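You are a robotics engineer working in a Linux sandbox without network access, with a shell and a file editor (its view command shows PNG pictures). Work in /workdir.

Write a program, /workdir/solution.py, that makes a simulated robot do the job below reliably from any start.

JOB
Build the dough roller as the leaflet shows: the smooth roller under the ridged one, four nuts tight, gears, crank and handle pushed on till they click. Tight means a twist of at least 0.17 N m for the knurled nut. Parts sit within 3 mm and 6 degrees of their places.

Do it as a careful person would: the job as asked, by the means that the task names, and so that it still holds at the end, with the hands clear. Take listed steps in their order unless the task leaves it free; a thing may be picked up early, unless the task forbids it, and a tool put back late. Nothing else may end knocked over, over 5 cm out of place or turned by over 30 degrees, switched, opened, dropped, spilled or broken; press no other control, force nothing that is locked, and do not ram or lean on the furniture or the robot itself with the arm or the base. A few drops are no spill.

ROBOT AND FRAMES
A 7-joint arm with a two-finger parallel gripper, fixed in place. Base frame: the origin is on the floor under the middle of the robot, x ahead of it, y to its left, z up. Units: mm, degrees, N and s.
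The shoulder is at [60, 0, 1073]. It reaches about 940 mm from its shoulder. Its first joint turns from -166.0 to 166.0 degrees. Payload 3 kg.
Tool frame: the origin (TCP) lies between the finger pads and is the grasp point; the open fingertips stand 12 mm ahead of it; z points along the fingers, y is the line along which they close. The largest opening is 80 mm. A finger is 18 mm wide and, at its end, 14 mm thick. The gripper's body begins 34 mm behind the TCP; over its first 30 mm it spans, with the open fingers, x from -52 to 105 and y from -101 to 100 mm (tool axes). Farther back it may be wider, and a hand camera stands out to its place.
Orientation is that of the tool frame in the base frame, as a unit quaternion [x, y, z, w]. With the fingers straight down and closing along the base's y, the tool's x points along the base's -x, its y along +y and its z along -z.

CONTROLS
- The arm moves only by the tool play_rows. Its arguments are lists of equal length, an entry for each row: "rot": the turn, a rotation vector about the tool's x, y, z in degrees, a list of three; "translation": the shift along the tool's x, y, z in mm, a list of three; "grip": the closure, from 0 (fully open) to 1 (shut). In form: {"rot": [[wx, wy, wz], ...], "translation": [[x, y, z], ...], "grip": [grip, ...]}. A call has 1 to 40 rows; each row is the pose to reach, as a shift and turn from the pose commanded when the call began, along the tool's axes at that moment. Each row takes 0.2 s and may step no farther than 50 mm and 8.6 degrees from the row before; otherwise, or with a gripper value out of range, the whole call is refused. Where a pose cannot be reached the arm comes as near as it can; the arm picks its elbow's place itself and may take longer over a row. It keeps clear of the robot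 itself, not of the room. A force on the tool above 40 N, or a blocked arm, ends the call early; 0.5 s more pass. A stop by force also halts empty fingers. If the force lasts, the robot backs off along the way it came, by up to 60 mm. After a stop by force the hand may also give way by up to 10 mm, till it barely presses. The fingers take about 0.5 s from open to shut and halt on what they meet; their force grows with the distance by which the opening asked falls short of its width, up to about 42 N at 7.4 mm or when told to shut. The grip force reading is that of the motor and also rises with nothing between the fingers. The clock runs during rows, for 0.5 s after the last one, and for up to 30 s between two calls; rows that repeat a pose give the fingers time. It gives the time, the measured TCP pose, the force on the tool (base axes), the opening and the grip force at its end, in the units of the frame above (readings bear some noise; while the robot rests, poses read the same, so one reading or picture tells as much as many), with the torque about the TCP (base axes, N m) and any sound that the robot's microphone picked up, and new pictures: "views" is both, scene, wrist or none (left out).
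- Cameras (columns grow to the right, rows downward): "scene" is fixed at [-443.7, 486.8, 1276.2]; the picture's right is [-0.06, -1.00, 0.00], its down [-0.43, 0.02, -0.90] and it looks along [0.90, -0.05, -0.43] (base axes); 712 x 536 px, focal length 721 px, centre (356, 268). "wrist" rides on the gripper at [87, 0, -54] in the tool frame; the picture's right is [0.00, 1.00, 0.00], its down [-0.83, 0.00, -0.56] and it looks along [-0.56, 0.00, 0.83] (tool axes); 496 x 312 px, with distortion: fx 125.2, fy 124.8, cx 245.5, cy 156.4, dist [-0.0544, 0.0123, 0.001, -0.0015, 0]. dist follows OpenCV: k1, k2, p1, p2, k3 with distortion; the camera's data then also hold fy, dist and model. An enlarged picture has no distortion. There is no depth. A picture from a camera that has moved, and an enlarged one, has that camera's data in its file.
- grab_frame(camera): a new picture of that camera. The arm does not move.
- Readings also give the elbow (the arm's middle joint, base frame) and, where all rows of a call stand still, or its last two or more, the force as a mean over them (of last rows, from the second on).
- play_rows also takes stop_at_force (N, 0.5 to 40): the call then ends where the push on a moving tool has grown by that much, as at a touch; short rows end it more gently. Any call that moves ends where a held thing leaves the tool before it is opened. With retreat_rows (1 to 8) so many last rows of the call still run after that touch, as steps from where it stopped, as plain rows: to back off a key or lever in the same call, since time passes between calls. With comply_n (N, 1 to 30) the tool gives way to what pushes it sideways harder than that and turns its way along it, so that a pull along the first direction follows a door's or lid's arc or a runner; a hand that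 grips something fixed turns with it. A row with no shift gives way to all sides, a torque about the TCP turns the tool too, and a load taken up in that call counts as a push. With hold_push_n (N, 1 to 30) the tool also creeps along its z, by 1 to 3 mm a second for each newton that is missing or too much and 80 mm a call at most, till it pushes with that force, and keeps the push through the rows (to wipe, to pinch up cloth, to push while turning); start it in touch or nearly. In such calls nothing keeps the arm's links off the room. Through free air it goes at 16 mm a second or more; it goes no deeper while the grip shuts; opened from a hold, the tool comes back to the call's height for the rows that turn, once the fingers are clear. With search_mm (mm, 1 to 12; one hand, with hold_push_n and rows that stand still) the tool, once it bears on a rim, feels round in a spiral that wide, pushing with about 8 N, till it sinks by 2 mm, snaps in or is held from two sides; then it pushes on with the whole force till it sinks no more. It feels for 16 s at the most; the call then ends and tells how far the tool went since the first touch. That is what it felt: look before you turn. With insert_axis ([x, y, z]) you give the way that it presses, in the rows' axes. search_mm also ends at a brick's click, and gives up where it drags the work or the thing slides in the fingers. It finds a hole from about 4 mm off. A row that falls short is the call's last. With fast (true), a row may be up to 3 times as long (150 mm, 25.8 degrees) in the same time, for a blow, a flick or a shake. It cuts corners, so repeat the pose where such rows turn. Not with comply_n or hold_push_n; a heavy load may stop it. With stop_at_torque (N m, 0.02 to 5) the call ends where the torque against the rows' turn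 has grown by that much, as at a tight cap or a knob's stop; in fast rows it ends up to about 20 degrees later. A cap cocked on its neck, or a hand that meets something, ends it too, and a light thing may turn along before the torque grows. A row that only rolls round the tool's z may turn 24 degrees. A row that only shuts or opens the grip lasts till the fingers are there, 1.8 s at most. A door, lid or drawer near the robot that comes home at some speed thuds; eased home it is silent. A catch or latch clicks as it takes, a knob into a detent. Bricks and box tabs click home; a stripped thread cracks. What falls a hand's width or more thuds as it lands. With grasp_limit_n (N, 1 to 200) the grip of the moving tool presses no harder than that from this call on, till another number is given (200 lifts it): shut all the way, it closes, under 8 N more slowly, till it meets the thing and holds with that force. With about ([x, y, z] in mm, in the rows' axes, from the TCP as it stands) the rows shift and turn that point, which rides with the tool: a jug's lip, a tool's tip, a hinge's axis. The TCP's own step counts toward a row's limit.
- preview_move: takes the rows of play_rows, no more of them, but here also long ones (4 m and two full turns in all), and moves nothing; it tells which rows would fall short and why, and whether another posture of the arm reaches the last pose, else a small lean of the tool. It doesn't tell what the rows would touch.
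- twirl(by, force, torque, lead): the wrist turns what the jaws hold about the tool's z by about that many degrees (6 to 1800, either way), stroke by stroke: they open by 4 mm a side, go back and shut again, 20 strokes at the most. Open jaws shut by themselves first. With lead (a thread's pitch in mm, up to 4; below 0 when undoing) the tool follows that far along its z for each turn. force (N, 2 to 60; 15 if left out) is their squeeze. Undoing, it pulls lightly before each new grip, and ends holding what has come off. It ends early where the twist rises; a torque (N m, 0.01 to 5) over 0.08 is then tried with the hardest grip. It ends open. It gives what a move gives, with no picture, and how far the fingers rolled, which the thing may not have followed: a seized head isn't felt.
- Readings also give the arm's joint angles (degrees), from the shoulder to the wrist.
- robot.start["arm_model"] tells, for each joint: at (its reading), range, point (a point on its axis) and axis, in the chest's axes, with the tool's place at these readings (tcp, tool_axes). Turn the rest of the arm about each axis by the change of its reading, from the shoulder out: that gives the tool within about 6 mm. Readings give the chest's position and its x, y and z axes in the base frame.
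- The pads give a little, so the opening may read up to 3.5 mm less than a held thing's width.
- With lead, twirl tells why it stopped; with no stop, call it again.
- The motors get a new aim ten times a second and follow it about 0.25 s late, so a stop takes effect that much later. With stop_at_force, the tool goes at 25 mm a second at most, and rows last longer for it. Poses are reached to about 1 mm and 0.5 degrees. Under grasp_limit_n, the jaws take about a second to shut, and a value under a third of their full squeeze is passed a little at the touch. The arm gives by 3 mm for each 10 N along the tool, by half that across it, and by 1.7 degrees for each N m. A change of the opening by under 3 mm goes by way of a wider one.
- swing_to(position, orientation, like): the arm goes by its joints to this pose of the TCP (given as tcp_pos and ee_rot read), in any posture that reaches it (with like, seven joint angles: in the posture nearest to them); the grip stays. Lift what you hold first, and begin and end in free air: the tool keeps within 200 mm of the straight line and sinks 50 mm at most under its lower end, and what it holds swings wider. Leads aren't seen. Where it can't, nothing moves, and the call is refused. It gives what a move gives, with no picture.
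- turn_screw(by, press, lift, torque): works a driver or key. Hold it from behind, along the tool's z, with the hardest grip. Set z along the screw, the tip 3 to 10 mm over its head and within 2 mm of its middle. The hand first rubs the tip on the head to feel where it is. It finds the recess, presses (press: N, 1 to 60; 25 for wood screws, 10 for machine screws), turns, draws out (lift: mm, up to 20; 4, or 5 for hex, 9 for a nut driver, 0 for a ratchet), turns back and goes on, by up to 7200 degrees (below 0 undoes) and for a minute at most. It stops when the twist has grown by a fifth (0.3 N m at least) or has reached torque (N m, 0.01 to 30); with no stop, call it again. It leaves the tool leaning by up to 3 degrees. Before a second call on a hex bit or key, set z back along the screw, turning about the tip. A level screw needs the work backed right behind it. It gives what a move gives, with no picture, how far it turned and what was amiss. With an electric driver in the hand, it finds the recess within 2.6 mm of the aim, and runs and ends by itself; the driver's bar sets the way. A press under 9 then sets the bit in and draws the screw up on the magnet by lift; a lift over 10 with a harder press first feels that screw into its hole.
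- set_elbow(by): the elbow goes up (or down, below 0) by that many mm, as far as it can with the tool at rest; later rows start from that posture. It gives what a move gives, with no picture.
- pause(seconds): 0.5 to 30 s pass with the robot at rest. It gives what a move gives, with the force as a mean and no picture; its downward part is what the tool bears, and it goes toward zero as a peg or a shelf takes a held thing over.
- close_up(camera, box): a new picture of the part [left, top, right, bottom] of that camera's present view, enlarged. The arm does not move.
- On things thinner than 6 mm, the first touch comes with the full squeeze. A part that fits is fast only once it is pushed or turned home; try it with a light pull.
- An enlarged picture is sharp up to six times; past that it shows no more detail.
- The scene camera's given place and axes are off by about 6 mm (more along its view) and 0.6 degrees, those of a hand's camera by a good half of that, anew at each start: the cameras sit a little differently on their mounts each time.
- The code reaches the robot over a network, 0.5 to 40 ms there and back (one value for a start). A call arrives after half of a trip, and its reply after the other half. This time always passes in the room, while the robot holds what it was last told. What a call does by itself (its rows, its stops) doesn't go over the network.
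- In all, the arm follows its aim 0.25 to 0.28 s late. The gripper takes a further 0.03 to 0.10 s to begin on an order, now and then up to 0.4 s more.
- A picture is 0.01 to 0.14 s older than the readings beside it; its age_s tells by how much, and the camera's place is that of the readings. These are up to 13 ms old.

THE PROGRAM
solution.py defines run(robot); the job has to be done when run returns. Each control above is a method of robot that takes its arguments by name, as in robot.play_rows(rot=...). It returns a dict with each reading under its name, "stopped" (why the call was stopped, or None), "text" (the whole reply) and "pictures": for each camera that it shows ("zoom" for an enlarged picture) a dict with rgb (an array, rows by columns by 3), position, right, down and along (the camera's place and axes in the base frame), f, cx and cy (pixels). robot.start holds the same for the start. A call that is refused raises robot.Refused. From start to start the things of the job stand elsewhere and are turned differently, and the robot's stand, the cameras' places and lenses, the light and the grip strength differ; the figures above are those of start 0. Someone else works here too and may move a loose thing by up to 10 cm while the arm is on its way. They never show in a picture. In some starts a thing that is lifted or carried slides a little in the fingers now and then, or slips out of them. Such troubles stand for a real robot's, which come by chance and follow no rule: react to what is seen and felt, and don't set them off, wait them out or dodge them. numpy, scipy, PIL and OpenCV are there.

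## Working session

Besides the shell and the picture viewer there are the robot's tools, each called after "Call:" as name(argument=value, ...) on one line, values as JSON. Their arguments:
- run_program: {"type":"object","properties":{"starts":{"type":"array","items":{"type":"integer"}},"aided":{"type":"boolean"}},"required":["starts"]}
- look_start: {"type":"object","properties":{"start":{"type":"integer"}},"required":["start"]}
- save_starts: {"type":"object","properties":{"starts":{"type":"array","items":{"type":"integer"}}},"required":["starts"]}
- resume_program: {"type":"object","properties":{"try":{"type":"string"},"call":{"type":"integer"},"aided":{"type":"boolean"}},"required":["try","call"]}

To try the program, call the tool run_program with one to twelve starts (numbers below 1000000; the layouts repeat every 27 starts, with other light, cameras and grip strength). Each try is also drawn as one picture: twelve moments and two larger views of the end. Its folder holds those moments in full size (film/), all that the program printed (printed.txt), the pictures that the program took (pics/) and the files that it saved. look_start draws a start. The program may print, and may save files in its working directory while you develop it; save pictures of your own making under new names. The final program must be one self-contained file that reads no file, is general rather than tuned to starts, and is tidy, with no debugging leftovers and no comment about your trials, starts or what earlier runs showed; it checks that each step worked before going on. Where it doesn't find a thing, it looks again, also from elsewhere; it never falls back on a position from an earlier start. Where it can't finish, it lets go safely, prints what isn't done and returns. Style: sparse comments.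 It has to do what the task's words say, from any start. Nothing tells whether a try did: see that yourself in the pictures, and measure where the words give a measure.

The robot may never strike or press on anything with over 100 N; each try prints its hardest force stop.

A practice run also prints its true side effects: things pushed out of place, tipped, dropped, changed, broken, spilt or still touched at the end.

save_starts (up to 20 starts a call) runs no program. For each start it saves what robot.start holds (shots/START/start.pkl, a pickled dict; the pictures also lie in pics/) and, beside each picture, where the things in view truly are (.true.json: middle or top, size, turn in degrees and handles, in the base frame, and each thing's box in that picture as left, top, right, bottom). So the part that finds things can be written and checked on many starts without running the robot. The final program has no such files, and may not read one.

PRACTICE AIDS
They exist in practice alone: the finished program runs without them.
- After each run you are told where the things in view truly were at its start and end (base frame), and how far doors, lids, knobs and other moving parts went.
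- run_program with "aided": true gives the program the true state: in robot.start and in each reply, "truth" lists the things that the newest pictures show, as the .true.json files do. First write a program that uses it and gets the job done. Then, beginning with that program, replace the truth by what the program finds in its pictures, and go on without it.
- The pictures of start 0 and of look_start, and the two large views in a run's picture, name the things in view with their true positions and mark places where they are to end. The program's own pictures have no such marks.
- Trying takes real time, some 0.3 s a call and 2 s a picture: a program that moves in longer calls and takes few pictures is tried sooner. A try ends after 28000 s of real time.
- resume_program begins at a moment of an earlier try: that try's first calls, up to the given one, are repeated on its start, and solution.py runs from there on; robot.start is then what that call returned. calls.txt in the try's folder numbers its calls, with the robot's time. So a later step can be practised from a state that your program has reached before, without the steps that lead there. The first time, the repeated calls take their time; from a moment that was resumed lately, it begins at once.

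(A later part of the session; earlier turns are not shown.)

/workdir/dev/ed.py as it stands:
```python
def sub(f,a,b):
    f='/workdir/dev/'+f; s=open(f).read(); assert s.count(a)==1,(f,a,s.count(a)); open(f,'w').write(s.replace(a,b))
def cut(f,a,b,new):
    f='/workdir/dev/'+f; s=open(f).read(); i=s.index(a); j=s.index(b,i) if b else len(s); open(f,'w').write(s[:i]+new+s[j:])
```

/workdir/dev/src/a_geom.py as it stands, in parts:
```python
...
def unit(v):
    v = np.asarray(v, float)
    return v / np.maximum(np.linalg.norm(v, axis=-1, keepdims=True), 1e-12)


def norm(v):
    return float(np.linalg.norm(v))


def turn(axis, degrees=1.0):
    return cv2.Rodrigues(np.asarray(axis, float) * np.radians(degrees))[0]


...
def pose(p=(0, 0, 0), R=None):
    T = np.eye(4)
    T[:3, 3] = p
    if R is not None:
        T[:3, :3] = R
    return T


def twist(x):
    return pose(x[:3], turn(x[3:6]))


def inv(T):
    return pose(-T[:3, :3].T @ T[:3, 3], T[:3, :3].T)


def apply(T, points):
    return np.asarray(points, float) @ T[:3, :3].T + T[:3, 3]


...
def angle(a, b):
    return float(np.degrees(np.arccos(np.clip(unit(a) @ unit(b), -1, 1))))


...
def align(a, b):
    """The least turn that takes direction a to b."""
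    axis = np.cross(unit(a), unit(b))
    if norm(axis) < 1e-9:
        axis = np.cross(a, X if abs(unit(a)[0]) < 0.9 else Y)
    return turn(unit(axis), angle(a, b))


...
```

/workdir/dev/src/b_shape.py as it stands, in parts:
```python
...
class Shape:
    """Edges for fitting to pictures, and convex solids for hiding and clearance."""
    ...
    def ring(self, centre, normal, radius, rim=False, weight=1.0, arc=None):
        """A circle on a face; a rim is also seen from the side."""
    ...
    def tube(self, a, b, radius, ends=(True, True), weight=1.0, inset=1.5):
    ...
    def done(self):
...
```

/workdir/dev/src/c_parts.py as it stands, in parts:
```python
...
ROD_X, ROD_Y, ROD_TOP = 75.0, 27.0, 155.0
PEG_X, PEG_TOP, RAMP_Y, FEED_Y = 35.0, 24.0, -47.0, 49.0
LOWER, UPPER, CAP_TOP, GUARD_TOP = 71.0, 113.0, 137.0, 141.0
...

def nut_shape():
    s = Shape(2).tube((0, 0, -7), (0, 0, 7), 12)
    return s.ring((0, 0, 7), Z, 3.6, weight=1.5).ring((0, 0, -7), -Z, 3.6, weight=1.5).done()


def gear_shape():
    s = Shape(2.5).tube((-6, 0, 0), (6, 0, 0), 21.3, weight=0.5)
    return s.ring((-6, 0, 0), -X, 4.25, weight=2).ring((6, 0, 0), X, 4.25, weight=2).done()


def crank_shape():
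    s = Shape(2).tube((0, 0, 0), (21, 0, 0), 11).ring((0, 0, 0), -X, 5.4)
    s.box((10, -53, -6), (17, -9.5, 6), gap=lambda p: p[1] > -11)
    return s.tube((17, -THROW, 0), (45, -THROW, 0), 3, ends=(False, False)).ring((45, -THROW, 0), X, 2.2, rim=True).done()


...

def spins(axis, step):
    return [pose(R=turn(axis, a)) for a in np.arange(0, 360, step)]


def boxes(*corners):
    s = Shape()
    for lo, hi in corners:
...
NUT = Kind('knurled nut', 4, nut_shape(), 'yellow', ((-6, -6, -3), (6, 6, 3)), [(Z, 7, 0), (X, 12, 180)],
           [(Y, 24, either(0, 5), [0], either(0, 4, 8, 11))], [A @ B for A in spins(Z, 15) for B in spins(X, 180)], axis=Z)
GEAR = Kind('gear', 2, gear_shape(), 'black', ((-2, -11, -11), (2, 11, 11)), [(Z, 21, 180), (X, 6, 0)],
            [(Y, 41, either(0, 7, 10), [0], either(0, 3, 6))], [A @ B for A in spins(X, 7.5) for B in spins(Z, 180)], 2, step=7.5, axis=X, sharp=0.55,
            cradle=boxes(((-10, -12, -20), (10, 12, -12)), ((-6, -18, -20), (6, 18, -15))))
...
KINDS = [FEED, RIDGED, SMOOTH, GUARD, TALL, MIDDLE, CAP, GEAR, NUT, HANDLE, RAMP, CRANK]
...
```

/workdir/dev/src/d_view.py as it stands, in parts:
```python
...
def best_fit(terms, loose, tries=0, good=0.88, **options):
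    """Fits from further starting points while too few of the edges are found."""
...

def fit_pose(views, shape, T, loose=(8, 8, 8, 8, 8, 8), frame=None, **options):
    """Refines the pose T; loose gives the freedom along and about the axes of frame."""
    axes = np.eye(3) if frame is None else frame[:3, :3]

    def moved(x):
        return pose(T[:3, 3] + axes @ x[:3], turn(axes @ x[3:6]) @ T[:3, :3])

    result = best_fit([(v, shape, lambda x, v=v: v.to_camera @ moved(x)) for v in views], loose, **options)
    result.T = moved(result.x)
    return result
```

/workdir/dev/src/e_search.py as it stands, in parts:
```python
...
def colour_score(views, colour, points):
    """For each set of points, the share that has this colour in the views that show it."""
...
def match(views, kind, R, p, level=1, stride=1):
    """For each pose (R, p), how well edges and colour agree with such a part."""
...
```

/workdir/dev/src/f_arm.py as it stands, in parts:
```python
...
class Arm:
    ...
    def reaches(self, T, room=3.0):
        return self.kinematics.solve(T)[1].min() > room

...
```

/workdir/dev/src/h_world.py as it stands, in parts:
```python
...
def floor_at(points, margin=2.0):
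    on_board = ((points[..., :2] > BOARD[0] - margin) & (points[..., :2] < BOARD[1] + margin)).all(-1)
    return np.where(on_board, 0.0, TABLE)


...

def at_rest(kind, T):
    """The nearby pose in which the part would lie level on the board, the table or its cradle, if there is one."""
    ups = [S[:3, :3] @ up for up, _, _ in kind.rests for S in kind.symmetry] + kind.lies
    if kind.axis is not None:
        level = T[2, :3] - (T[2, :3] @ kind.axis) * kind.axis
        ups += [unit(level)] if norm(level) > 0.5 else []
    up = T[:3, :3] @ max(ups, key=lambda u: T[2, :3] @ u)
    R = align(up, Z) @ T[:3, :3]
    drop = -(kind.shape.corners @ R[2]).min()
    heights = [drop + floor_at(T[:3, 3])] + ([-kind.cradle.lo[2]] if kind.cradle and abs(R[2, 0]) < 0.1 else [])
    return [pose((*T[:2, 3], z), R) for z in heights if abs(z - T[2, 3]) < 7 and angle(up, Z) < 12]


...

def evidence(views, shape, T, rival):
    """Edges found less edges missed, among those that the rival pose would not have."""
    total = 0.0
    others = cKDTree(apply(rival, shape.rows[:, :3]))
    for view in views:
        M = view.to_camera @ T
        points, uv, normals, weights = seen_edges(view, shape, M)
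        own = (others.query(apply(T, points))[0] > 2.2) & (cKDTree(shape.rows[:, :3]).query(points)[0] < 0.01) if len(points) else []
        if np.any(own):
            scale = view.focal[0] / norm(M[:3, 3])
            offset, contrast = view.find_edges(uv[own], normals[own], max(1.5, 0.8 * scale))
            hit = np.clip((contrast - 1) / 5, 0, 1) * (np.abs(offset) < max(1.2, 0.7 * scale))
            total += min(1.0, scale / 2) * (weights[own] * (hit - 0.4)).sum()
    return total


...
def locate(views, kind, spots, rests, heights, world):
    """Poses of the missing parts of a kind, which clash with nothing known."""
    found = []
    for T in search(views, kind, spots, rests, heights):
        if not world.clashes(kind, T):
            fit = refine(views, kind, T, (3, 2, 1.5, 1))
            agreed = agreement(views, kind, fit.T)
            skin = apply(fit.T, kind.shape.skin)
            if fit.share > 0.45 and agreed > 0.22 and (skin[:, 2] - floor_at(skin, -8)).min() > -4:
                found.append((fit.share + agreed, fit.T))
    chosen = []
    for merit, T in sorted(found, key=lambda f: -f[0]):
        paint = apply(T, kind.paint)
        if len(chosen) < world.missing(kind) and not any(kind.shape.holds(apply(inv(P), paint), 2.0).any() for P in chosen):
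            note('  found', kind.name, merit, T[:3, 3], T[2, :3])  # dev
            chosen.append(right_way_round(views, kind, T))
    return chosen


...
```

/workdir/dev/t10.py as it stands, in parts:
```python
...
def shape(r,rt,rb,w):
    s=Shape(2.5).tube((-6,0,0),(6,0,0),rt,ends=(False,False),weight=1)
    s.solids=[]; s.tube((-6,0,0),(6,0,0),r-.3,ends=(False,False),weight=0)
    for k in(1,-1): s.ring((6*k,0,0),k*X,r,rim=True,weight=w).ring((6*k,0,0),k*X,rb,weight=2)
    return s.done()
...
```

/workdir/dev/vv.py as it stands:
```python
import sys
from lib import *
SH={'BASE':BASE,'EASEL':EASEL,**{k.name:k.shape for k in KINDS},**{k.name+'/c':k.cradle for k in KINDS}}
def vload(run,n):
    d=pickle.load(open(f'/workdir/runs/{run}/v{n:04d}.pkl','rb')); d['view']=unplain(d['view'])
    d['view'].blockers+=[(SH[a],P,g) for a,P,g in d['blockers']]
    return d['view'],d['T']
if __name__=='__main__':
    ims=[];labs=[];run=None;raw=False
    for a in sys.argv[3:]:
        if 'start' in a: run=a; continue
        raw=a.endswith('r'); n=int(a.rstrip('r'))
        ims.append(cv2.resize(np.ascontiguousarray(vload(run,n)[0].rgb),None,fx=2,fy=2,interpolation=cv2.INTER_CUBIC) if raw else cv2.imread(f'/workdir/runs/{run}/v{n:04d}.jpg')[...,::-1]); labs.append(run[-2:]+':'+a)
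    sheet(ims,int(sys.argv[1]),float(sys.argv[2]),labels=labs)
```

```bash
cd /workdir/dev; for s in 5 8 1; do echo == $s; W=200 ./L 014_start$s | awk '/STEP roller crank/{f=1} f' | grep -v -E "twin|found|go \[|elbow|at grasp|before|STEP|push [123][246]" | sed -E 's/stopped in row [0-9]: it sank and bears again.*/SANK/; s/the tool went since the first touch/went/' | cut -c1-165; done | head -110
```

```text
== 5
[291 542 1118] plan roller crank False 64.30 [21. -20.5 10.] c0.7 tilt5 lean(+0.0 -0.1) spin-180 z29 op79 sh0 | c0.3 tilt0 lean(+0.0 +0.0) spin-180 z19 op79 sh0 |
[294 554 1126] look roller crank 0.73 0.71 moved [-0.63 1.33 0.03] [-0.02 -0. 0.13]
[294 554 1126] plan roller crank False 64.30 [21. -20.5 10.] c0.7 tilt5 lean(+0.0 -0.1) spin-180 z29 op79 sh0 | c0.3 tilt0 lean(+0.0 +0.0) spin-180 z19 op79 sh0 |
[298 563 1140] gripped 63.30 64.30 [-0.12 -0.05 0.47]
[300 565 1145] hold roller crank 0.74 [0.76 -0.22 -0.75 0.38 1.58 0.06] [0.58 0.22 0.45 0.49 0.83 0.58]
[303 574 1156] hold roller crank 0.66 [0.07 0.13 -0.07 0.14 0.44 0.21] [0.47 0.18 0.29 0.47 0.84 0.57]
[304 578 1161] set down roller crank [1.04 -0.29 0.27] [0.9 -3.5 5.1] c0.3 tilt0 lean(+0.0 +0.0) spin-180 z19 op79 sh0 |
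[306 581 1165] plan roller crank True 64.30 [18. -20.5 10.] c1.1 tilt15 lean(-0.3 +0.0) spin0 z19 op79 sh0 | c2.0 tilt42 lean(-0.3 +0.6) spin5 z64 op70 sh0 |
[308 587 1172] look roller crank 0.65 0.91 moved [3.17 -0.2 -6.61] [-2.41 -1.7 -1.03]
[308 587 1172] TROUBLE the roller crank cannot be grasped as it seems to lie
[311 592 1182] plan roller crank True 64.30 [18. -20.5 10.] c0.9 tilt15 lean(-0.3 -0.0) spin1 z19 op79 sh0 | c1.8 tilt42 lean(-0.3 +0.6) spin5 z64 op70 sh0 |
[313 601 1191] look roller crank 0.64 0.91 moved [1.14 5.29 -2.68] [0.15 -0.17 -0.21]
[313 601 1191] plan roller crank True 64.30 [18. -20.5 10.] c2.0 tilt15 lean(-0.3 -0.0) spin1 z16 op79 sh0 | c1.8 tilt42 lean(-0.3 +0.6) spin5 z64 op70 sh0 |
[317 610 1200] gripped 63.70 64.30 [-0.21 -0.07 0.76]
[319 612 1206] hold roller crank 0.68 [1.66 0.01 -2.58 0.44 -0.42 0.8] [0.47 0.17 0.44 0.6 0.78 0.45]
[319 612 1206] fit c2.2 tilt42 lean(-0.3 +0.6) spin6 z61 op70 sh0 |
[322 620 1217] hold roller crank 0.68 [-0.29 -0.6 -0.09 0.39 0.38 0.11] [0.49 0.18 0.45 0.61 0.75 0.47]
[323 620 1241] base now 0.63 293 [-3.65 0.73 -0.22 3.43] [0.2 0.23 0.11 0.38]
[323 620 1241] fit c2.2 tilt43 lean(-0.3 +0.6) spin9 z61 op70 sh0 |
[325 638 1255] hold roller crank 0.68 [0.21 0.29 -0.1 0.09 0.15 0.02] [0.49 0.18 0.45 0.58 0.74 0.46]
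[326 638 1270] base now 0.64 321 [-0.45 0.42 -0.03 0.04] [0.16 0.22 0.11 0.27]
[329 655 1287] at [18.52 1.19 0.77] 0.44 [0.7 0.7 -1.5] TOUCH
[330 656 1292] at [16.52 0.39 0.57] 1.18 [-0.3 0.4 -0.8] TOUCH
[331 657 1296] at [14.53 -1.82 1.27] 2.21 [-0.1 -0.6 -1.2] TOUCH
[332 658 1302] at [12.53 -2.42 1.97] 3.09 [0. -0.9 0.2] TOUCH
[333 661 1304] fit c2.4 tilt43 lean(-0.3 +0.6) spin9 z61 op70 sh0 |
[335 662 1308] hold roller crank 0.67 [-4.06 -0.3 -1.23 0.05 -1.14 -0.26] [0.63 0.19 0.51 0.58 0.74 0.49]
[336 662 1338] base now 0.63 331 [-0.1 0.05 -0.11 -0.04] [0.15 0.21 0.1 0.26]
[336 662 1338] fit c3.0 tilt43 lean(-0.3 +0.6) spin9 z61 op70 sh0 |
[338 679 1353] hold roller crank 0.66 [-0.22 -0.38 0.25 0.19 -0.11 0.14] [0.62 0.2 0.52 0.63 0.78 0.51]
[339 679 1355] base now 0.67 354 [0.38 -0.81 -0.22 -0.19] [0.18 0.22 0.11 0.27]
[342 684 1365] at [15.95 -0.57 -0.65] 0.59 [1.4 0.1 -1.6] TOUCH
[343 686 1370] remedy 1 [15.45 0.43 0.05] [-0.6 0.1 -1.9]
[344 691 1404] at [-3.15 -4.89 1.54] 4.21 [5.88 0.33 -0.48] went: [-4.1, 17.9, 0.8] | heard: snap | SANK
[345 694 1413] TROUBLE there is no place to set the roller crank down
[345 694 1413] fit c3.2 tilt43 lean(-0.3 +0.6) spin10 z61 op70 sh0 |
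[347 695 1416] hold roller crank 0.66 [-2.28 -0.22 1.1 -0.17 0.66 0.28] [0.51 0.19 0.42 0.56 0.81 0.46]
[348 695 1438] base now 0.60 336 [1.76 0.21 -0.19 0.08] [0.21 0.25 0.11 0.3]
[351 717 1467] at [15.58 0.14 -1.57] 0.12 [0.2 -0.7 -0.5] TOUCH
[352 718 1473] remedy 1 [14.48 -0.46 -1.87] [0.6 0.6 -0.6]
[353 721 1495] at [5.88 -3.97 0.12] 3.22 [5.8 -0.76 -0.37] went: [-2.0, 7.1, 1.1] | SANK
[357 731 1520] hold roller crank 0.70 [-1.38 1.14 0.03 5.66 12.1 0.35] [0.8 0.21 0.66 0.72 1.08 0.69]
[358 738 1530] set down roller crank [0.73 1.93 0.79] [-0.2 -0.1 -0.] c2.3 tilt15 lean(-0.3 +0.0) spin1 z17 op70 sh0 |
[360 741 1539] TROUBLE the roller crank did not go into its place
[360 741 1539] GIVEN UP the roller crank did not go into its place
[360 741 1539] Traceback (most recent call last):
 File "solution.py", line 2100, in run
 real_run(Recorder(robot))
 ~~~~~~~~^^^^^^^^^^^^^^^^^
 File "solution.py", line 2021, in real_run
 builder.complete(steps)
 ~~~~~~~~~~~~~~~~^^^^^^^
 File "solution.py", line 2135, in go_on
 complete(self, steps)
 ~~~~~~~~^^^^^^^^^^^^^
 File "solution.py", line 1999, in complete
 self.clear_site(steps)
 ~~~~~~~~~~~~~~~^^^^^^^
 File "solution.py", line 1793, in clear_site
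 for thing, fits in self.planner.hemmed_in(steps):
 ~~~~~~~~~~~~~~~~~~~~~~^^^^^^^
 File "solution.py", line 1553, in hemmed_in
 seat = step.on(later.built(CRANK)[0].T if kind is HANDLE else world.base)
 ~~~~~~~~~~~~~~~~~~^^^
IndexError: list index out of range

== 8
[482 1010 1727] plan roller crank True 64.30 [21. -20.5 8.] c2.7 tilt16 lean(-0.3 -0.1) spin-0 z27 op79 sh0 | c1.7 tilt42 lean(-0.3 +0.6) spin6 z62 op70 sh0 |
[485 1025 1742] look roller crank 0.74 0.91 moved [-0.07 0.46 -2.54] [-3.02 0.72 -0.72]
[485 1025 1742] plan roller crank True 64.00 [21. -21. 8.] c2.3 tilt16 lean(-0.3 -0.0) spin-1 z25 op79 sh0 | c1.9 tilt47 lean(-0.3 +0.7) spin6 z62 op70 sh0 |
[488 1034 1753] gripped 63.30 64.00 [-0. -0. -0.22]
[490 1036 1758] hold roller crank 0.67 [0.16 0.13 -0.69 0.18 0.26 0.09] [0.41 0.18 0.36 0.5 0.73 0.46]
[490 1036 1758] fit c1.7 tilt47 lean(-0.3 +0.7) spin6 z61 op69 sh0 |
[493 1042 1770] hold roller crank 0.72 [0.02 -0.58 -0.57 0.23 0.06 0.27] [0.41 0.2 0.37 0.48 0.77 0.45]
[494 1042 1798] base now 0.59 252 [-3.12 -0.86 -0.66 1.29] [0.25 0.25 0.11 0.45]
[497 1066 1832] at [0.41 -0.38 -0.6] 0.87 [2.79 1.28 -1.84] heard: snap
[498 1068 1846] push 10 [-0.79 -1.28 -0.4] [3.69 0.2 -3.31] 63.70 TOUCH
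[502 1074 1890] pull [-8.89 -3.18 0.92] [1. 0.5 -1.5] 63.70 TOUCH
[503 1075 1898] released 69.20 [1.54 0.1 0.03] 
[506 1084 1911] placed roller crank 0.86 [-0.74 -0.14 -0.62 1.99 0.19 1.21] [95.8 -1.93 69.72] [-0.03 0.68 0.73]
[506 1084 1912] plan crank handle True 19.00 [12. 0. 6.] c1.4 tilt0 lean(+0.0 -0.0) spin-1 z16 op34 sh0 | c0.3 tilt17 lean(-0.0 +0.3) spin-177 z42 op25 sh0 |
[509 1094 1919] look crank handle 0.86 0.91 moved [-3.98 -0.47 5.41] [-0.02 0.01 0.59]
[509 1094 1919] plan crank handle True 19.00 [12. 0. 6.] c0.0 tilt0 lean(-0.0 +0.0) spin-0 z21 op34 sh0 | c0.3 tilt17 lean(-0.0 +0.3) spin-177 z42 op25 sh0 |
[512 1102 1930] gripped 27.70 19.00 [0. 0.14 0.43]
[517 1108 1936] gone knurled nut [206.55 -8.29 2.79] 0.09
[517 1108 1936] gone knurled nut [244.44 -137.92 22.28] 0.04
[517 1108 1936] TROUBLE the fingers did not get hold of the crank handle
[517 1108 1937] plan crank handle True 19.00 [0. 0. 6.] c0.3 tilt0 lean(-0.0 +0.0) spin180 z21 op34 sh0 | c1.3 tilt32 lean(-0.0 +0.5) spin3 z41 op25 sh0 |
[519 1114 1943] look crank handle 0.80 0.91 moved [1.94 0.07 0.04] [0. -0.01 0.02]
[519 1114 1943] plan crank handle True 19.00 [0. 0. 6.] c0.0 tilt0 lean(+0.0 -0.0) spin180 z21 op34 sh0 | c1.3 tilt32 lean(-0.0 +0.5) spin3 z41 op25 sh0 |
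[522 1122 1949] gripped 17.70 19.00 [-0.07 -0.27 0.12]
[524 1124 1953] hold crank handle 0.76 [-1. 0.18 0.18 0. 0.63 0.19] [0.66 0.27 0.92 1. 1.48 0.8]
[524 1124 1953] fit c1.8 tilt32 lean(-0.0 +0.5) spin2 z41 op24 sh0 |
[527 1133 1969] hold crank handle 0.68 [0.67 -0.67 -0.13 -0.01 0.41 -0.32] [0.64 0.27 0.91 1. 1.72 0.82]
[528 1133 1987] base now 0.68 211 [-1.6 -1.59 -0.17 -3.28] [0.14 0.27 0.21 0.27]
[528 1133 1987] fit c2.1 tilt32 lean(+0.0 +0.5) spin-1 z41 op24 sh0 |
[531 1153 2003] hold crank handle 0.73 [0.1 -0.22 -0.24 -0. 0.19 -0.01] [0.64 0.28 0.9 1. 1.58 0.81]
[532 1153 2017] base now 0.61 233 [0.05 -0.01 -0.1 -0.14] [0.12 0.22 0.2 0.23]
[535 1170 2037] at [30.67 -0.97 0.45] 0.25 [1.5 0.8 -0.3] TOUCH
[536 1171 2042] remedy 1 [30.47 -1.57 0.35] [3.2 1.2 0.09]
[537 1188 2143] at [29.87 -4.17 -0.65] 1.51 [7.92 0.13 -0.03] went: [-2.4, 0.4, -1.2]
[538 1189 2148] fit c2.0 tilt32 lean(+0.0 +0.5) spin-1 z41 op24 sh0 |
[541 1191 2152] hold crank handle 0.72 [-0.27 0.25 -0.15 0.01 0.35 0.26] [0.63 0.27 0.88 1. 1.62 0.8]
[542 1191 2163] base now 0.52 221 [-0.56 0.92 -0.04 -0.28] [0.15 0.29 0.27 0.27]
[545 1206 2180] at [31.3 -1.09 0.04] 0.46 [3.1 0.5 -0.41] TOUCH
[546 1206 2187] remedy 1 [30.9 -1.79 0.64] [2.4 -0.4 -0.]
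[547 1218 2244] at [-13.7 -4.11 -1.59] 2.42 [6.3 0.16 -0.06] went: [-1.8, 44.4, -2.3] | SANK
[548 1221 2251] fit c2.1 tilt32 lean(+0.0 +0.5) spin-1 z41 op24 sh0 |
[551 1223 2255] hold crank handle 0.73 [0.23 -0.03 0.47 0. -0.32 0.09] [0.64 0.27 0.89 1. 1.69 0.8]
```

```bash
cd /workdir/dev; for s in 0 1; do W=200 ./L 014_start$s | awk '/STEP crank handle/{f=1} f' | grep -E "base now|placed| at |fit" | cut -c1-130; done; python vv.py 3 0.55 014_start7 910 898 923 014_start8 528 532 506
```

```text
[529 1229 2237] at grasp [0.6 -0.82 -0.13] [0.07 0.08 0.07] None
[532 1232 2242] fit c0.8 tilt16 lean(-0.0 +0.3) spin-178 z42 op24 sh0 |
[536 1237 2252] base now 0.74 56 [-0.16 -0.04 0.07 -0.03] [0.81 0.33 0.33 0.39]
[539 1243 2264] at [7.98 0.56 -0.93] 0.16 [-0.02 -0.16 -0.29] 
[540 1244 2273] at [-1.35 0.98 -1.03] 0.69 [3.63 0.22 -0.71] heard: snap
[549 1259 2334] placed crank handle 0.92 [-0.84 0.74 -0.76 -0.01 -0.17 -1.81] [135.56 -33.48 37.19] [0.01 1. -0.]
[542 1330 3202] at grasp [-0.33 -0.06 -0.31] [0.1 0.14 0.13] None
[545 1333 3213] fit c0.9 tilt16 lean(-0.0 +0.3) spin-177 z40 op24 sh0 |
[549 1338 3224] base now 0.74 62 [-0.02 -0.28 0.03 -0.02] [0.82 0.35 0.31 0.38]
[552 1343 3239] at [8.84 0.64 -0.71] 0.35 [0.15 -0.79 -0.86] 
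[553 1345 3250] at [-1.2 -0.2 -0.31] 0.41 [3.42 -0.73 -1.26] heard: snap
[562 1359 3321] placed crank handle 0.25 [-0.39 2.29 0.35 -0.01 0.06 -0.91] [137.32 -27.66 36.46] [-0.04 1. -0.]
```

View /workdir/pics/a.jpg

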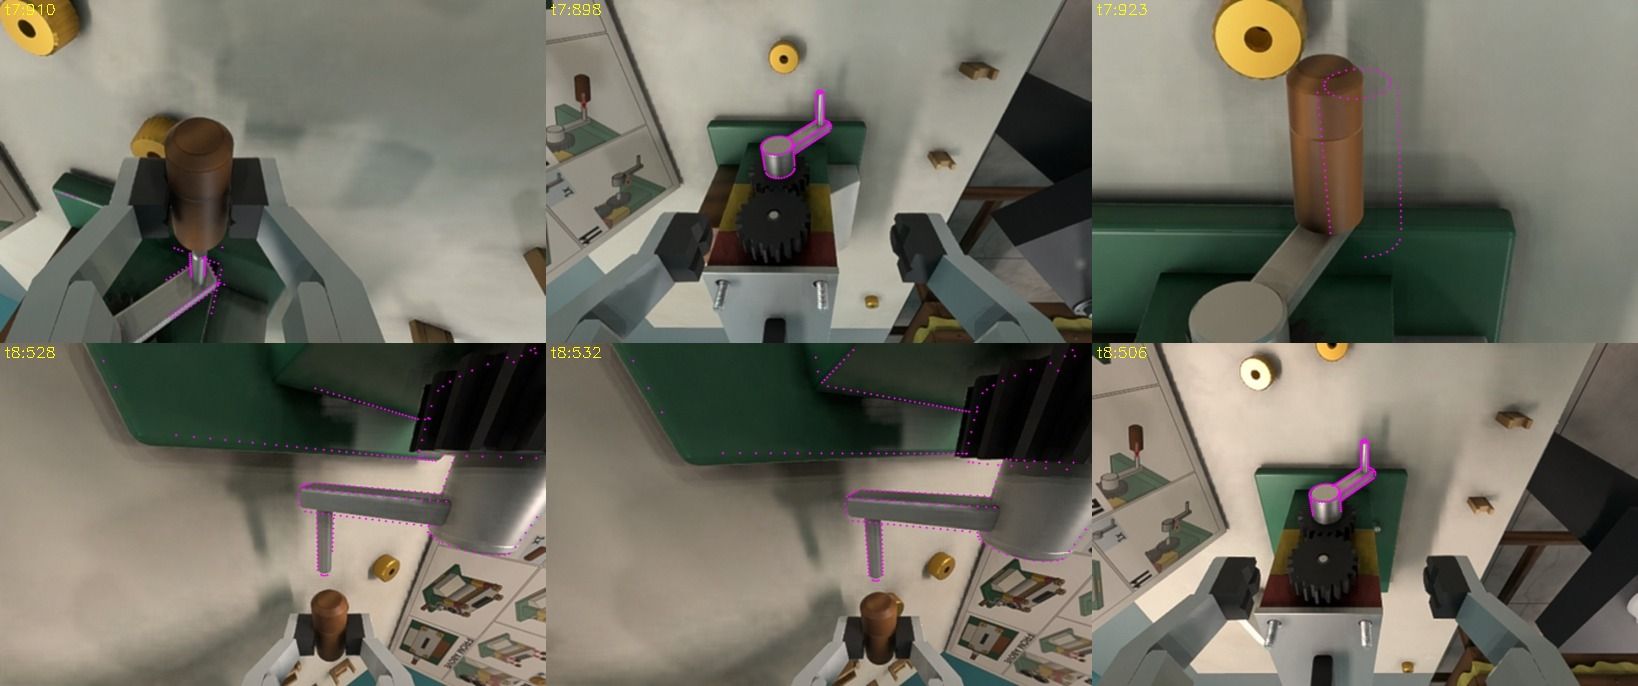

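```bash
cd /workdir/dev; for s in 3 7 1 6; do echo == $s; W=150 ./L 014_start$s | grep -E "hemmed|look knurled|found knurled|set down knurled|TROUBLE the knurled nut is not" | head -12; done
```

```text
== 3
[35 45 157] found knurled nut 1.54 [178.8 -25.96 7.11] [0. -0. 1.]
[35 45 157] found knurled nut 1.50 [-76.12 117.65 7.07] [-0. -0. 1.]
[35 45 157] found knurled nut 1.46 [385.4 -166.05 9.02] [0.02 0.03 1.]
[35 45 157] found knurled nut 1.40 [418.14 -113.11 7.] [-0. 0. 1.]
[35 45 234] hemmed knurled nut [-76.12 117.65 7.07] True
[38 79 255] look knurled nut 0.85 0.88 moved [0.82 1.69 -1.87] [0.95 0.95 0.01]
[49 108 290] set down knurled nut [-1.12 0.33 -2.32] [-0.14 -0. 1.] c0.9 tilt15 lean(-0.1 -0.2) spin75 z18 op39 sh0 |
[197 399 830] look knurled nut 0.84 0.81 moved [-1.07 -0.33 -5.05] [0.43 -0.99 -0.01]
[200 405 837] look knurled nut 0.83 0.84 moved [-3.11 -0.37 -3.48] [1.08 -2.86 0.01]
[203 412 844] look knurled nut 0.79 0.81 moved [-2.09 0.35 -3.46] [0.98 -3.14 0.01]
[206 418 850] look knurled nut 0.76 0.91 moved [-4.05 -3.7 -3.16] [1.83 -1.97 0.04]
[209 445 895] look knurled nut 0.80 0.84 moved [-0.52 0.06 -0.64] [-0.34 -0.57 -0.05]
== 7
[34 44 160] found knurled nut 1.44 [421.2 95.77 4.84] [-0.12 -0.04 0.99]
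[34 44 160] found knurled nut 1.41 [213.57 43.28 7.09] [-0. -0. 1.]
[34 44 160] found knurled nut 1.40 [135.59 66.18 7.02] [0. -0. 1.]
[34 44 160] found knurled nut 1.38 [159.96 -2.85 7.06] [0. -0. 1.]
[34 44 246] hemmed knurled nut [135.59 66.18 7.02] True
[37 80 268] look knurled nut 0.82 0.91 moved [0.93 1.3 -2.59] [-0.01 0.41 0.]
[46 97 290] set down knurled nut [-1.07 1.64 -1.52] [-0.07 0.36 1.9] c0.1 tilt0 lean(+0.0 +0.0) spin90 z18 op39 sh0 |
[359 808 1700] look knurled nut 0.81 0.91 moved [1.03 -0.03 -2.6] [0.15 0.75 0.]
[362 815 1706] look knurled nut 0.75 0.91 moved [0.42 -0.34 -3.12] [0.22 2.77 -0.01]
[365 854 1779] look knurled nut 0.86 0.91 moved [-1.94 0.13 -3.68] [0.38 -2.39 -0.01]
[368 878 1821] look knurled nut 0.83 0.91 moved [-2.51 0.04 -1.14] [-0.08 -3.56 -0.02]
[371 903 1860] look knurled nut 0.75 0.91 moved [-3.64 0.25 -0.42] [0.26 -5.22 -0.04]
== 1
[36 47 146] found knurled nut 1.60 [141.77 -87.37 7.03] [-0. 0. 1.]
[36 47 146] found knurled nut 1.52 [338.76 88.14 7.04] [-0. 0. 1.]
[36 47 146] found knurled nut 1.48 [165.73 53.82 7.04] [-0. -0. 1.]
[36 47 146] found knurled nut 1.45 [435.22 -170.41 5.39] [-0.11 -0. 0.99]
[365 910 2445] look knurled nut 0.76 0.81 moved [1.74 -0.36 -3.6] [0.5 3.29 -0.]
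[368 917 2453] look knurled nut 0.85 0.81 moved [1.05 1.38 -3.87] [-2.92 0.85 0.]
[371 924 2462] look knurled nut 0.80 0.81 moved [-0.96 1.41 -1.43] [-4.53 -2.02 0.44]
[382 965 2522] set down knurled nut [0.21 -0.05 -2.39] [2.95 -0.61 5.69] c0.1 tilt0 lean(+0.0 +0.0) spin75 z18 op39 sh0 |
[386 969 2530] look knurled nut 0.78 0.30 moved [-0.38 -2.79 -0.11] [-0. -0. -0.01]
[386 969 2530] TROUBLE the knurled nut is not where it was
[390 974 2535] found knurled nut 1.39 [-191.09 -164.67 10.55] [-0.13 -0.25 0.96]
[392 977 2539] look knurled nut 0.88 0.71 moved [0.63 1.78 -3.63] [14.87 -7.01 -0.15]
== 6
[37 48 149] found knurled nut 1.63 [-46.16 149.73 6.95] [-0. -0. 1.]
[37 48 149] found knurled nut 1.57 [142.68 -81.07 7.02] [-0. 0. 1.]
[37 48 149] found knurled nut 1.49 [236.01 65.2 7.1] [-0. -0. 1.]
[37 48 149] found knurled nut 1.34 [161.76 10.89 7.02] [0. -0. 1.]
[299 597 1126] look knurled nut 0.82 0.81 moved [-2.02 -0.02 -3.75] [0.74 -2.93 0.01]
[302 604 1132] look knurled nut 0.84 0.71 moved [-1.51 1.37 -5.] [-2.76 -1.19 -0.]
[305 611 1138] look knurled nut 0.86 0.88 moved [0.96 1.66 -3.94] [-2.35 1.21 0.]
[308 619 1146] look knurled nut 0.87 0.77 moved [-1.58 0.63 -3.61] [-1.22 -2.7 0.]
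[314 632 1161] found knurled nut 0.84 [-98.91 14.96 34.2] [0.95 -0.27 0.18]
[317 648 1180] look knurled nut 0.22 0.00 moved [-3.86 11.78 -0.62] [-0.23 0.88 -2.23]
[317 648 1180] TROUBLE the knurled nut is not where it was
[320 653 1185] found knurled nut 1.42 [-46.63 148.95 6.99] [-0. -0. 1.]
```

```bash
cd /workdir/dev; cp -r src src_014; cat > e1.py <<'E'
from ed import *
cut('src/c_parts.py','def nut_shape','def crank_shape','''def nut_shape():
    s = Shape(2).tube((0, 0, -6.5), (0, 0, 6.5), 11.8, ends=(False, False)).tube((0, 0, -7), (0, 0, 7), 11.5, weight=0, ends=(False, False))
    for side in (-1, 1):
        s.ring(7 * side * Z, side * Z, 11.5, rim=True).ring(7 * side * Z, side * Z, 3.6, weight=1.5)
    return s.done()


def gear_shape():
    s = Shape(2.5).tube((-6, 0, 0), (6, 0, 0), 22.5, weight=0.5)
    return s.ring((-6, 0, 0), -X, 4.25, weight=2).ring((6, 0, 0), X, 4.25, weight=2).done()


''')
sub('src/c_parts.py','35.0, 24.0, -47.0, 49.0','35.0, 24.0, -47.7, 48.7')
sub('src/c_parts.py','done()\n\n\n\n\ndef spins','done()\n\n\ndef spins')
sub('src/c_parts.py',"[(Z, 21, 180), (X, 6, 0)],\n            [(Y, 41,","[(Z, 20, 180), (X, 6, 0)],\n            [(Y, 40.5,")
cut('src/d_view.py','def fit_pose',None,'''def fit_pose(views, shape, T, loose=(8, 8, 8, 8, 8, 8), frame=None, **options):
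    """Refines the pose T; loose gives the freedom along and about the axes of frame."""
    frame = pose(T[:3, 3]) if frame is None else frame
    within = inv(frame) @ T
    result = best_fit([(v, shape, lambda x, v=v: v.to_camera @ frame @ twist(x) @ within) for v in views], loose, **options)
    result.T = frame @ twist(result.x) @ within
    return result
''')
cut('src/h_world.py','def at_rest','def evidence','''def at_rest(kind, T, eye):
    """The poses near T, along the line of sight, in which the part lies level on the board, the table or its cradle."""
    ups = [S[:3, :3] @ up for up, _, _ in kind.rests for S in kind.symmetry] + kind.lies
    if kind.axis is not None:
        level = T[2, :3] - (T[2, :3] @ kind.axis) * kind.axis
        ups = [kind.axis, -kind.axis] + ([unit(level)] if norm(level) > 0.5 else [])
    ups = np.unique(np.round(ups, 6) + 0.0, axis=0)
    leans = np.array([angle(T[2, :3], up) for up in ups])
    sight, poses = T[:3, 3] - eye, []
    for up in ups[leans < min(leans.min() + 7, 40)]:
        R = align(T[:3, :3] @ up, Z) @ T[:3, :3]
        drop = -(kind.shape.corners @ R[2]).min()
        heights = {drop + float(floor_at(T[:3, 3], margin)) for margin in (-10, 10)}
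        if kind.cradle and abs(up[0]) < 0.1 and (kind.axis is not None or up[2] > 0.999):
            heights.add(-kind.cradle.lo[2])
        poses += [pose(eye + sight * (z - eye[2]) / sight[2], R) for z in heights if abs(z - T[2, 3]) < 7 + 0.07 * norm(sight)]
    return [P for P in poses if clearance(kind, P, -4).min() > -4]


def clearance(kind, T, margin=0.0):
    skin = apply(T, kind.shape.skin)
    return skin[:, 2] - floor_at(skin, margin)


def refine(views, kind, T, reaches=(3, 2, 1.5, 1, 0.7), tries=0):
    """The best fit near T; lying level counts for more than leaning on the board's edge, and that for more than any other pose."""
    free = fit_pose(views, kind.shape, T, (5, 5, 4, 4, 4, 5), reaches=reaches, tries=tries)
    eye = min(views, key=lambda v: angle(v.T[:3, 2], free.T[:3, 3] - v.eye)).eye
    level = [fit_pose(views, kind.shape, P, (3, 3, 0.3, 0.2, 0.2, 5), reaches=reaches[-4:]) for P in at_rest(kind, free.T, eye)]
    on_edge = np.ptp(floor_at(apply(free.T, kind.shape.corners))) > 0
    doubt = (0.04 if on_edge else 0.14) + 0.02 * min(abs(clearance(kind, free.T).min()), 5)
    return max(level + [free], key=lambda f: f.share - doubt * (f is free))


''')
sub('src/h_world.py','''            skin = apply(fit.T, kind.shape.skin)
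            if fit.share > 0.45 and agreed > 0.22 and (skin[:, 2] - floor_at(skin, -8)).min() > -4:''','''            if fit.share > 0.45 and agreed > 0.22 and clearance(kind, fit.T, -8).min() > -4:''')
E
python e1.py; cat > t11.py <<'E'
from vv import *
import re,glob,time
KN={k.name:k for k in KINDS}
want=sys.argv[1].split(',')
for f in sorted(glob.glob('/workdir/runs/%s*/log.txt'%(sys.argv[2] if len(sys.argv)>2 else '014'))):
    run=f.split('/')[-2]; last=None
    for l in open(f):
        m=re.match(r'\[(\d+) .*look ([a-z ]+) (\S+) (\S+) moved \[([^\]]*)\] \[([^\]]*)\]',l)
        if not m or not any(w in m[2] for w in want): continue
        k=KN[m[2]]; v,T=vload(run,int(m[1])); d=np.array(m[5].split(),float); r=np.array(m[6].split(),float)
        T0=pose(T[:3,3]-d,turn(-r)@T[:3,:3])
        if last is not None and norm(last-T0[:3,3])<0.1 and k is NUT: last=T[:3,3]; continue
        last=T[:3,3]
        t=time.time(); fit=refine([v],k,T0,(4,3,2,1.5,1,.7),25)
        paint=colour_score([v],k.colour,apply(fit.T,k.paint)[None])[0]
        print(run[-1],m[1],k.name[:8],'old',m[3],'new %.2f p%.2f'%(fit.share,paint),fit.T[:3,3],'mv',fit.T[:3,3]-T0[:3,3],'up',fit.T[2,:3],'%.1fs'%(time.time()-t))
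E
python t11.py nut | cut -c1-150 | head -70
```

```text
0 36 knurled  old 0.83 new 0.81 p0.88 [-31.76 124.26   7.02] mv [0.24 0.8  0.1 ] up [-0. -0.  1.] 0.1s
0 253 knurled  old 0.89 new 0.91 p0.57 [245.37  25.15   7.02] mv [ 0.35  1.64 -0.07] up [0. 0. 1.] 0.1s
0 256 knurled  old 0.89 new 0.88 p0.81 [ 356.08 -151.04    7.04] mv [-0.03  1.47  0.02] up [0. 0. 1.] 0.1s
0 259 knurled  old 0.91 new 0.85 p0.64 [245.12  25.08   7.02] mv [-0.35 -0.03  0.55] up [0. 0. 1.] 0.1s
0 272 knurled  old 0.79 new 0.80 p0.91 [-186.38 -139.76    7.03] mv [3.62 0.25 0.03] up [0. 0. 1.] 0.1s
0 275 knurled  old 0.76 new 0.84 p0.77 [ 358.32 -192.12    7.02] mv [-1.14  2.    0.99] up [ 0. -0.  1.] 1.2s
0 277 knurled  old 0.87 new 0.86 p0.84 [ 356.27 -150.88    7.04] mv [1.56 1.49 2.76] up [0. 0. 1.] 0.1s
0 288 knurled  old 0.85 new 0.83 p0.91 [ 292.05 -132.55    7.02] mv [0.61 0.5  0.03] up [ 0. -0.  1.] 0.1s
0 302 knurled  old 0.81 new 0.85 p0.91 [ 230.49 -143.38    7.03] mv [ 0.49 -3.38  0.03] up [ 0. -0.  1.] 0.1s
0 305 knurled  old 0.83 new 0.87 p0.77 [ 358.22 -192.11    7.03] mv [ 1.37 -0.96  2.59] up [ 0. -0.  1.] 0.1s
0 318 knurled  old 0.81 new 0.83 p0.91 [-289.72 -143.09    7.04] mv [ 0.29 -3.09  0.04] up [-0. -0.  1.] 0.1s
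0 321 knurled  old 0.81 new 0.83 p0.91 [ 230.36 -143.22    7.03] mv [-0.1  -2.22  3.59] up [-0. -0.  1.] 0.1s
0 335 knurled  old 0.84 new 0.84 p0.91 [ 230.96 -143.34    7.03] mv [ 0.96 -3.34  0.03] up [ 0. -0.  1.] 0.1s
0 347 knurled  old 0.82 new 0.84 p0.91 [ 229.64 -142.06    7.03] mv [-0.36 -2.06  0.03] up [ 0. -0.  1.] 0.1s
0 361 knurled  old 0.83 new 0.84 p0.91 [ 230.56 -142.95    7.03] mv [ 0.56 -2.95  0.03] up [ 0. -0.  1.] 0.1s
0 364 knurled  old 0.81 new 0.84 p0.91 [-289.41 -142.96    7.03] mv [ 0.2  -2.22  3.53] up [ 0. -0.  1.] 0.1s
0 367 knurled  old 0.81 new 0.83 p0.91 [ 230.49 -142.69    7.04] mv [-0.13 -2.16  3.56] up [-0. -0.  1.] 0.1s
0 379 knurled  old 0.84 new 0.80 p0.84 [ 231.13 -144.29    7.02] mv [ 1.13 -4.29  0.03] up [ 0. -0.  1.] 0.9s
0 383 knurled  old 0.80 new 0.84 p0.91 [-186.52 -139.56    7.04] mv [2.28 0.18 3.55] up [0. 0. 1.] 0.1s
0 396 knurled  old 0.88 new 0.87 p0.91 [-187.88 -142.54    7.04] mv [ 2.12 -2.54  0.04] up [ 0. -0.  1.] 0.1s
0 409 knurled  old 0.85 new 0.85 p0.91 [-189.06 -142.04    7.03] mv [ 0.95 -2.04  0.03] up [ 0. -0.  1.] 0.1s
0 421 knurled  old 0.85 new 0.85 p0.91 [-189.7  -141.86    7.04] mv [ 0.3  -1.86  0.04] up [ 0. -0.  1.] 0.1s
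1 365 knurled  old 0.76 new 0.80 p0.81 [141.12 -87.79   7.03] mv [-0.66 -0.41  0.  ] up [-0. -0.  1.] 0.1s
1 368 knurled  old 0.85 new 0.86 p0.81 [166.22  52.69   7.01] mv [ 0.49 -1.13 -0.04] up [-0. -0.  1.] 0.1s
1 371 knurled  old 0.80 new 0.88 p0.81 [ 433.93 -171.56    7.37] mv [-1.3  -1.15  1.98] up [-0.03 -0.02  1.  ] 0.1s
1 386 knurled  old 0.78 new 0.72 p0.30 [-190.4  -162.9     7.01] mv [-0.39 -2.9   0.  ] up [-0. -0.  1.] 0.8s
1 392 knurled  old 0.88 new 0.88 p0.71 [-190.46 -162.94    7.06] mv [ 0.63  1.74 -3.49] up [-0. -0.  1.] 1.1s
1 410 knurled  old 0.80 new 0.77 p0.30 [-351.33 -162.29    7.01] mv [-1.33 -2.28  0.01] up [-0. -0.  1.] 0.1s
3 38 knurled  old 0.85 new 0.79 p0.88 [-75.49 118.43   7.07] mv [ 0.63  0.77 -0.  ] up [-0. -0.  1.] 1.1s
3 197 knurled  old 0.84 new 0.86 p0.84 [ 386.03 -165.51    7.03] mv [ 0.64  0.54 -1.99] up [0. 0. 1.] 0.1s
3 200 knurled  old 0.83 new 0.84 p0.84 [177.84 -25.22   7.02] mv [-0.96  0.74 -0.09] up [0. 0. 1.] 0.1s
3 203 knurled  old 0.79 new 0.81 p0.81 [ 418.49 -112.18    7.02] mv [0.34 0.92 0.03] up [0. 0. 1.] 0.1s
3 206 knurled  old 0.76 new 0.78 p0.91 [167.67  57.75   7.01] mv [-2.33 -2.26  0.01] up [0. 0. 1.] 1.3s
3 209 knurled  old 0.80 new 0.85 p0.81 [ 385.95 -165.17    7.04] mv [1.63 1.22 3.07] up [0. 0. 1.] 0.1s
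3 212 knurled  old 0.69 new 0.76 p0.91 [167.8   57.99   7.02] mv [1.86 1.69 3.18] up [0. 0. 1.] 1.0s
3 218 knurled  old 0.83 new 0.79 p0.91 [168.    56.97   7.02] mv [0.12 0.37 0.06] up [-0. -0.  1.] 0.1s
3 222 knurled  old 0.79 new 0.72 p0.88 [ 417.21 -113.24    7.03] mv [ 1.15 -0.48  3.49] up [-0. -0.  1.] 1.0s
3 225 knurled  old 0.80 new 0.79 p0.88 [177.59 -26.25   7.03] mv [1.89 0.08 3.41] up [-0. -0.  1.] 0.6s
3 237 knurled  old 0.76 new 0.81 p0.91 [187.71 -41.58   7.04] mv [-2.29 -1.58  0.04] up [-0. -0.  1.] 0.1s
3 249 knurled  old 0.78 new 0.79 p0.91 [187.94 -41.62   7.04] mv [-2.05 -1.63  0.04] up [-0. -0.  1.] 0.1s
3 261 knurled  old 0.78 new 0.80 p0.91 [187.4  -42.46   7.04] mv [-2.59 -2.46  0.04] up [-0. -0.  1.] 0.2s
3 273 knurled  old 0.80 new 0.78 p0.91 [187.75 -41.27   7.04] mv [-2.25 -1.27  0.04] up [-0. -0.  1.] 0.1s
3 286 knurled  old 0.69 new 0.77 p0.91 [167.79  58.1    7.02] mv [-0.72 -1.36  3.53] up [0. 0. 1.] 1.2s
3 292 knurled  old 0.52 new 0.88 p0.91 [167.7   57.43   7.04] mv [  0.3    8.29 -18.19] up [-0. -0.  1.] 1.0s
3 303 knurled  old 0.85 new 0.79 p0.91 [174.75  55.63   7.02] mv [-0.1   0.01  0.07] up [-0. -0.  1.] 0.1s
3 306 knurled  old 0.79 new 0.80 p0.91 [186.93 -41.52   7.02] mv [-3.08 -1.52  0.02] up [-0. -0.  1.] 0.1s
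3 309 knurled  old 0.79 new 0.80 p0.91 [174.87  55.73   7.03] mv [-0.45 -2.27  3.46] up [-0. -0.  1.] 0.1s
3 312 knurled  old 0.76 new 0.82 p0.91 [186.76 -41.28   7.03] mv [-1.91 -1.47  3.44] up [-0. -0.  1.] 0.1s
3 325 knurled  old 0.85 new 0.84 p0.61 [-232.65 -143.16    7.02] mv [-2.65 -3.15  0.02] up [-0. -0.  1.] 0.1s
3 328 knurled  old 0.77 new 0.74 p0.81 [ 417.63 -113.05    7.03] mv [-2.36 -0.57  3.79] up [-0.  0.  1.] 1.3s
3 333 knurled  old 0.82 new 0.85 p0.84 [-232.35 -143.16    7.02] mv [-0.42  0.41  0.03] up [ 0. -0.  1.] 0.1s
3 346 knurled  old 0.83 new 0.84 p0.91 [-227.8  -141.78    7.04] mv [ 2.2  -1.77  0.04] up [ 0. -0.  1.] 0.1s
3 359 knurled  old 0.82 new 0.85 p0.88 [-229.58 -143.16    7.03] mv [ 0.41 -3.16  0.04] up [ 0. -0.  1.] 0.1s
3 371 knurled  old 0.82 new 0.85 p0.84 [-229.55 -141.89    7.03] mv [ 0.45 -1.89  0.03] up [ 0. -0.  1.] 0.1s
3 383 knurled  old 0.82 new 0.84 p0.91 [-228.21 -142.53    7.03] mv [ 1.79 -2.52  0.04] up [ 0. -0.  1.] 0.1s
3 395 knurled  old 0.83 new 0.84 p0.88 [-228.69 -141.93    7.03] mv [ 1.31 -1.93  0.04] up [ 0. -0.  1.] 0.1s
3 407 knurled  old 0.82 new 0.83 p0.88 [-228.95 -141.82    7.02] mv [ 1.05 -1.81  0.03] up [ 0. -0.  1.] 0.1s
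3 419 knurled  old 0.81 new 0.85 p0.91 [-228.6  -142.71    7.02] mv [ 1.39 -2.71  0.02] up [ 0. -0.  1.] 0.1s
3 432 knurled  old 0.82 new 0.84 p0.88 [-229.4  -141.67    7.03] mv [ 0.59 -1.66  0.03] up [ 0. -0.  1.] 0.1s
3 444 knurled  old 0.82 new 0.84 p0.88 [-228.93 -142.61    7.03] mv [ 1.07 -2.61  0.03] up [ 0. -0.  1.] 0.1s
3 457 knurled  old 0.82 new 0.84 p0.91 [-228.42 -142.86    7.03] mv [ 1.58 -2.86  0.02] up [ 0. -0.  1.] 0.1s
3 470 knurled  old 0.83 new 0.84 p0.84 [-229.74 -142.92    7.03] mv [ 0.25 -2.92  0.03] up [ 0. -0.  1.] 0.1s
3 483 knurled  old 0.82 new 0.82 p0.88 [-228.92 -141.78    7.04] mv [ 1.09 -1.78  0.04] up [ 0. -0.  1.] 0.1s
3 495 knurled  old 0.82 new 0.83 p0.91 [-227.02 -143.21    7.04] mv [ 2.98 -3.21  0.04] up [ 0. -0.  1.] 0.1s
3 507 knurled  old 0.82 new 0.83 p0.91 [-227.92 -142.56    7.03] mv [ 2.08 -2.57  0.03] up [ 0. -0.  1.] 0.1s
3 521 knurled  old 0.82 new 0.84 p0.91 [-228.1  -142.71    7.04] mv [ 1.9  -2.71  0.03] up [ 0. -0.  1.] 0.1s
3 534 knurled  old 0.82 new 0.84 p0.91 [-228.44 -142.15    7.03] mv [ 1.56 -2.15  0.03] up [ 0. -0.  1.] 0.1s
3 547 knurled  old 0.83 new 0.84 p0.84 [-228.93 -142.33    7.03] mv [ 1.07 -2.33  0.03] up [ 0. -0.  1.] 0.1s
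3 560 knurled  old 0.80 new 0.85 p0.88 [-228.81 -141.72    7.03] mv [ 1.19 -1.73  0.03] up [ 0. -0.  1.] 0.1s
3 573 knurled  old 0.82 new 0.83 p0.88 [-227.91 -142.51    7.03] mv [ 2.1  -2.52  0.03] up [ 0. -0.  1.] 0.1s
```

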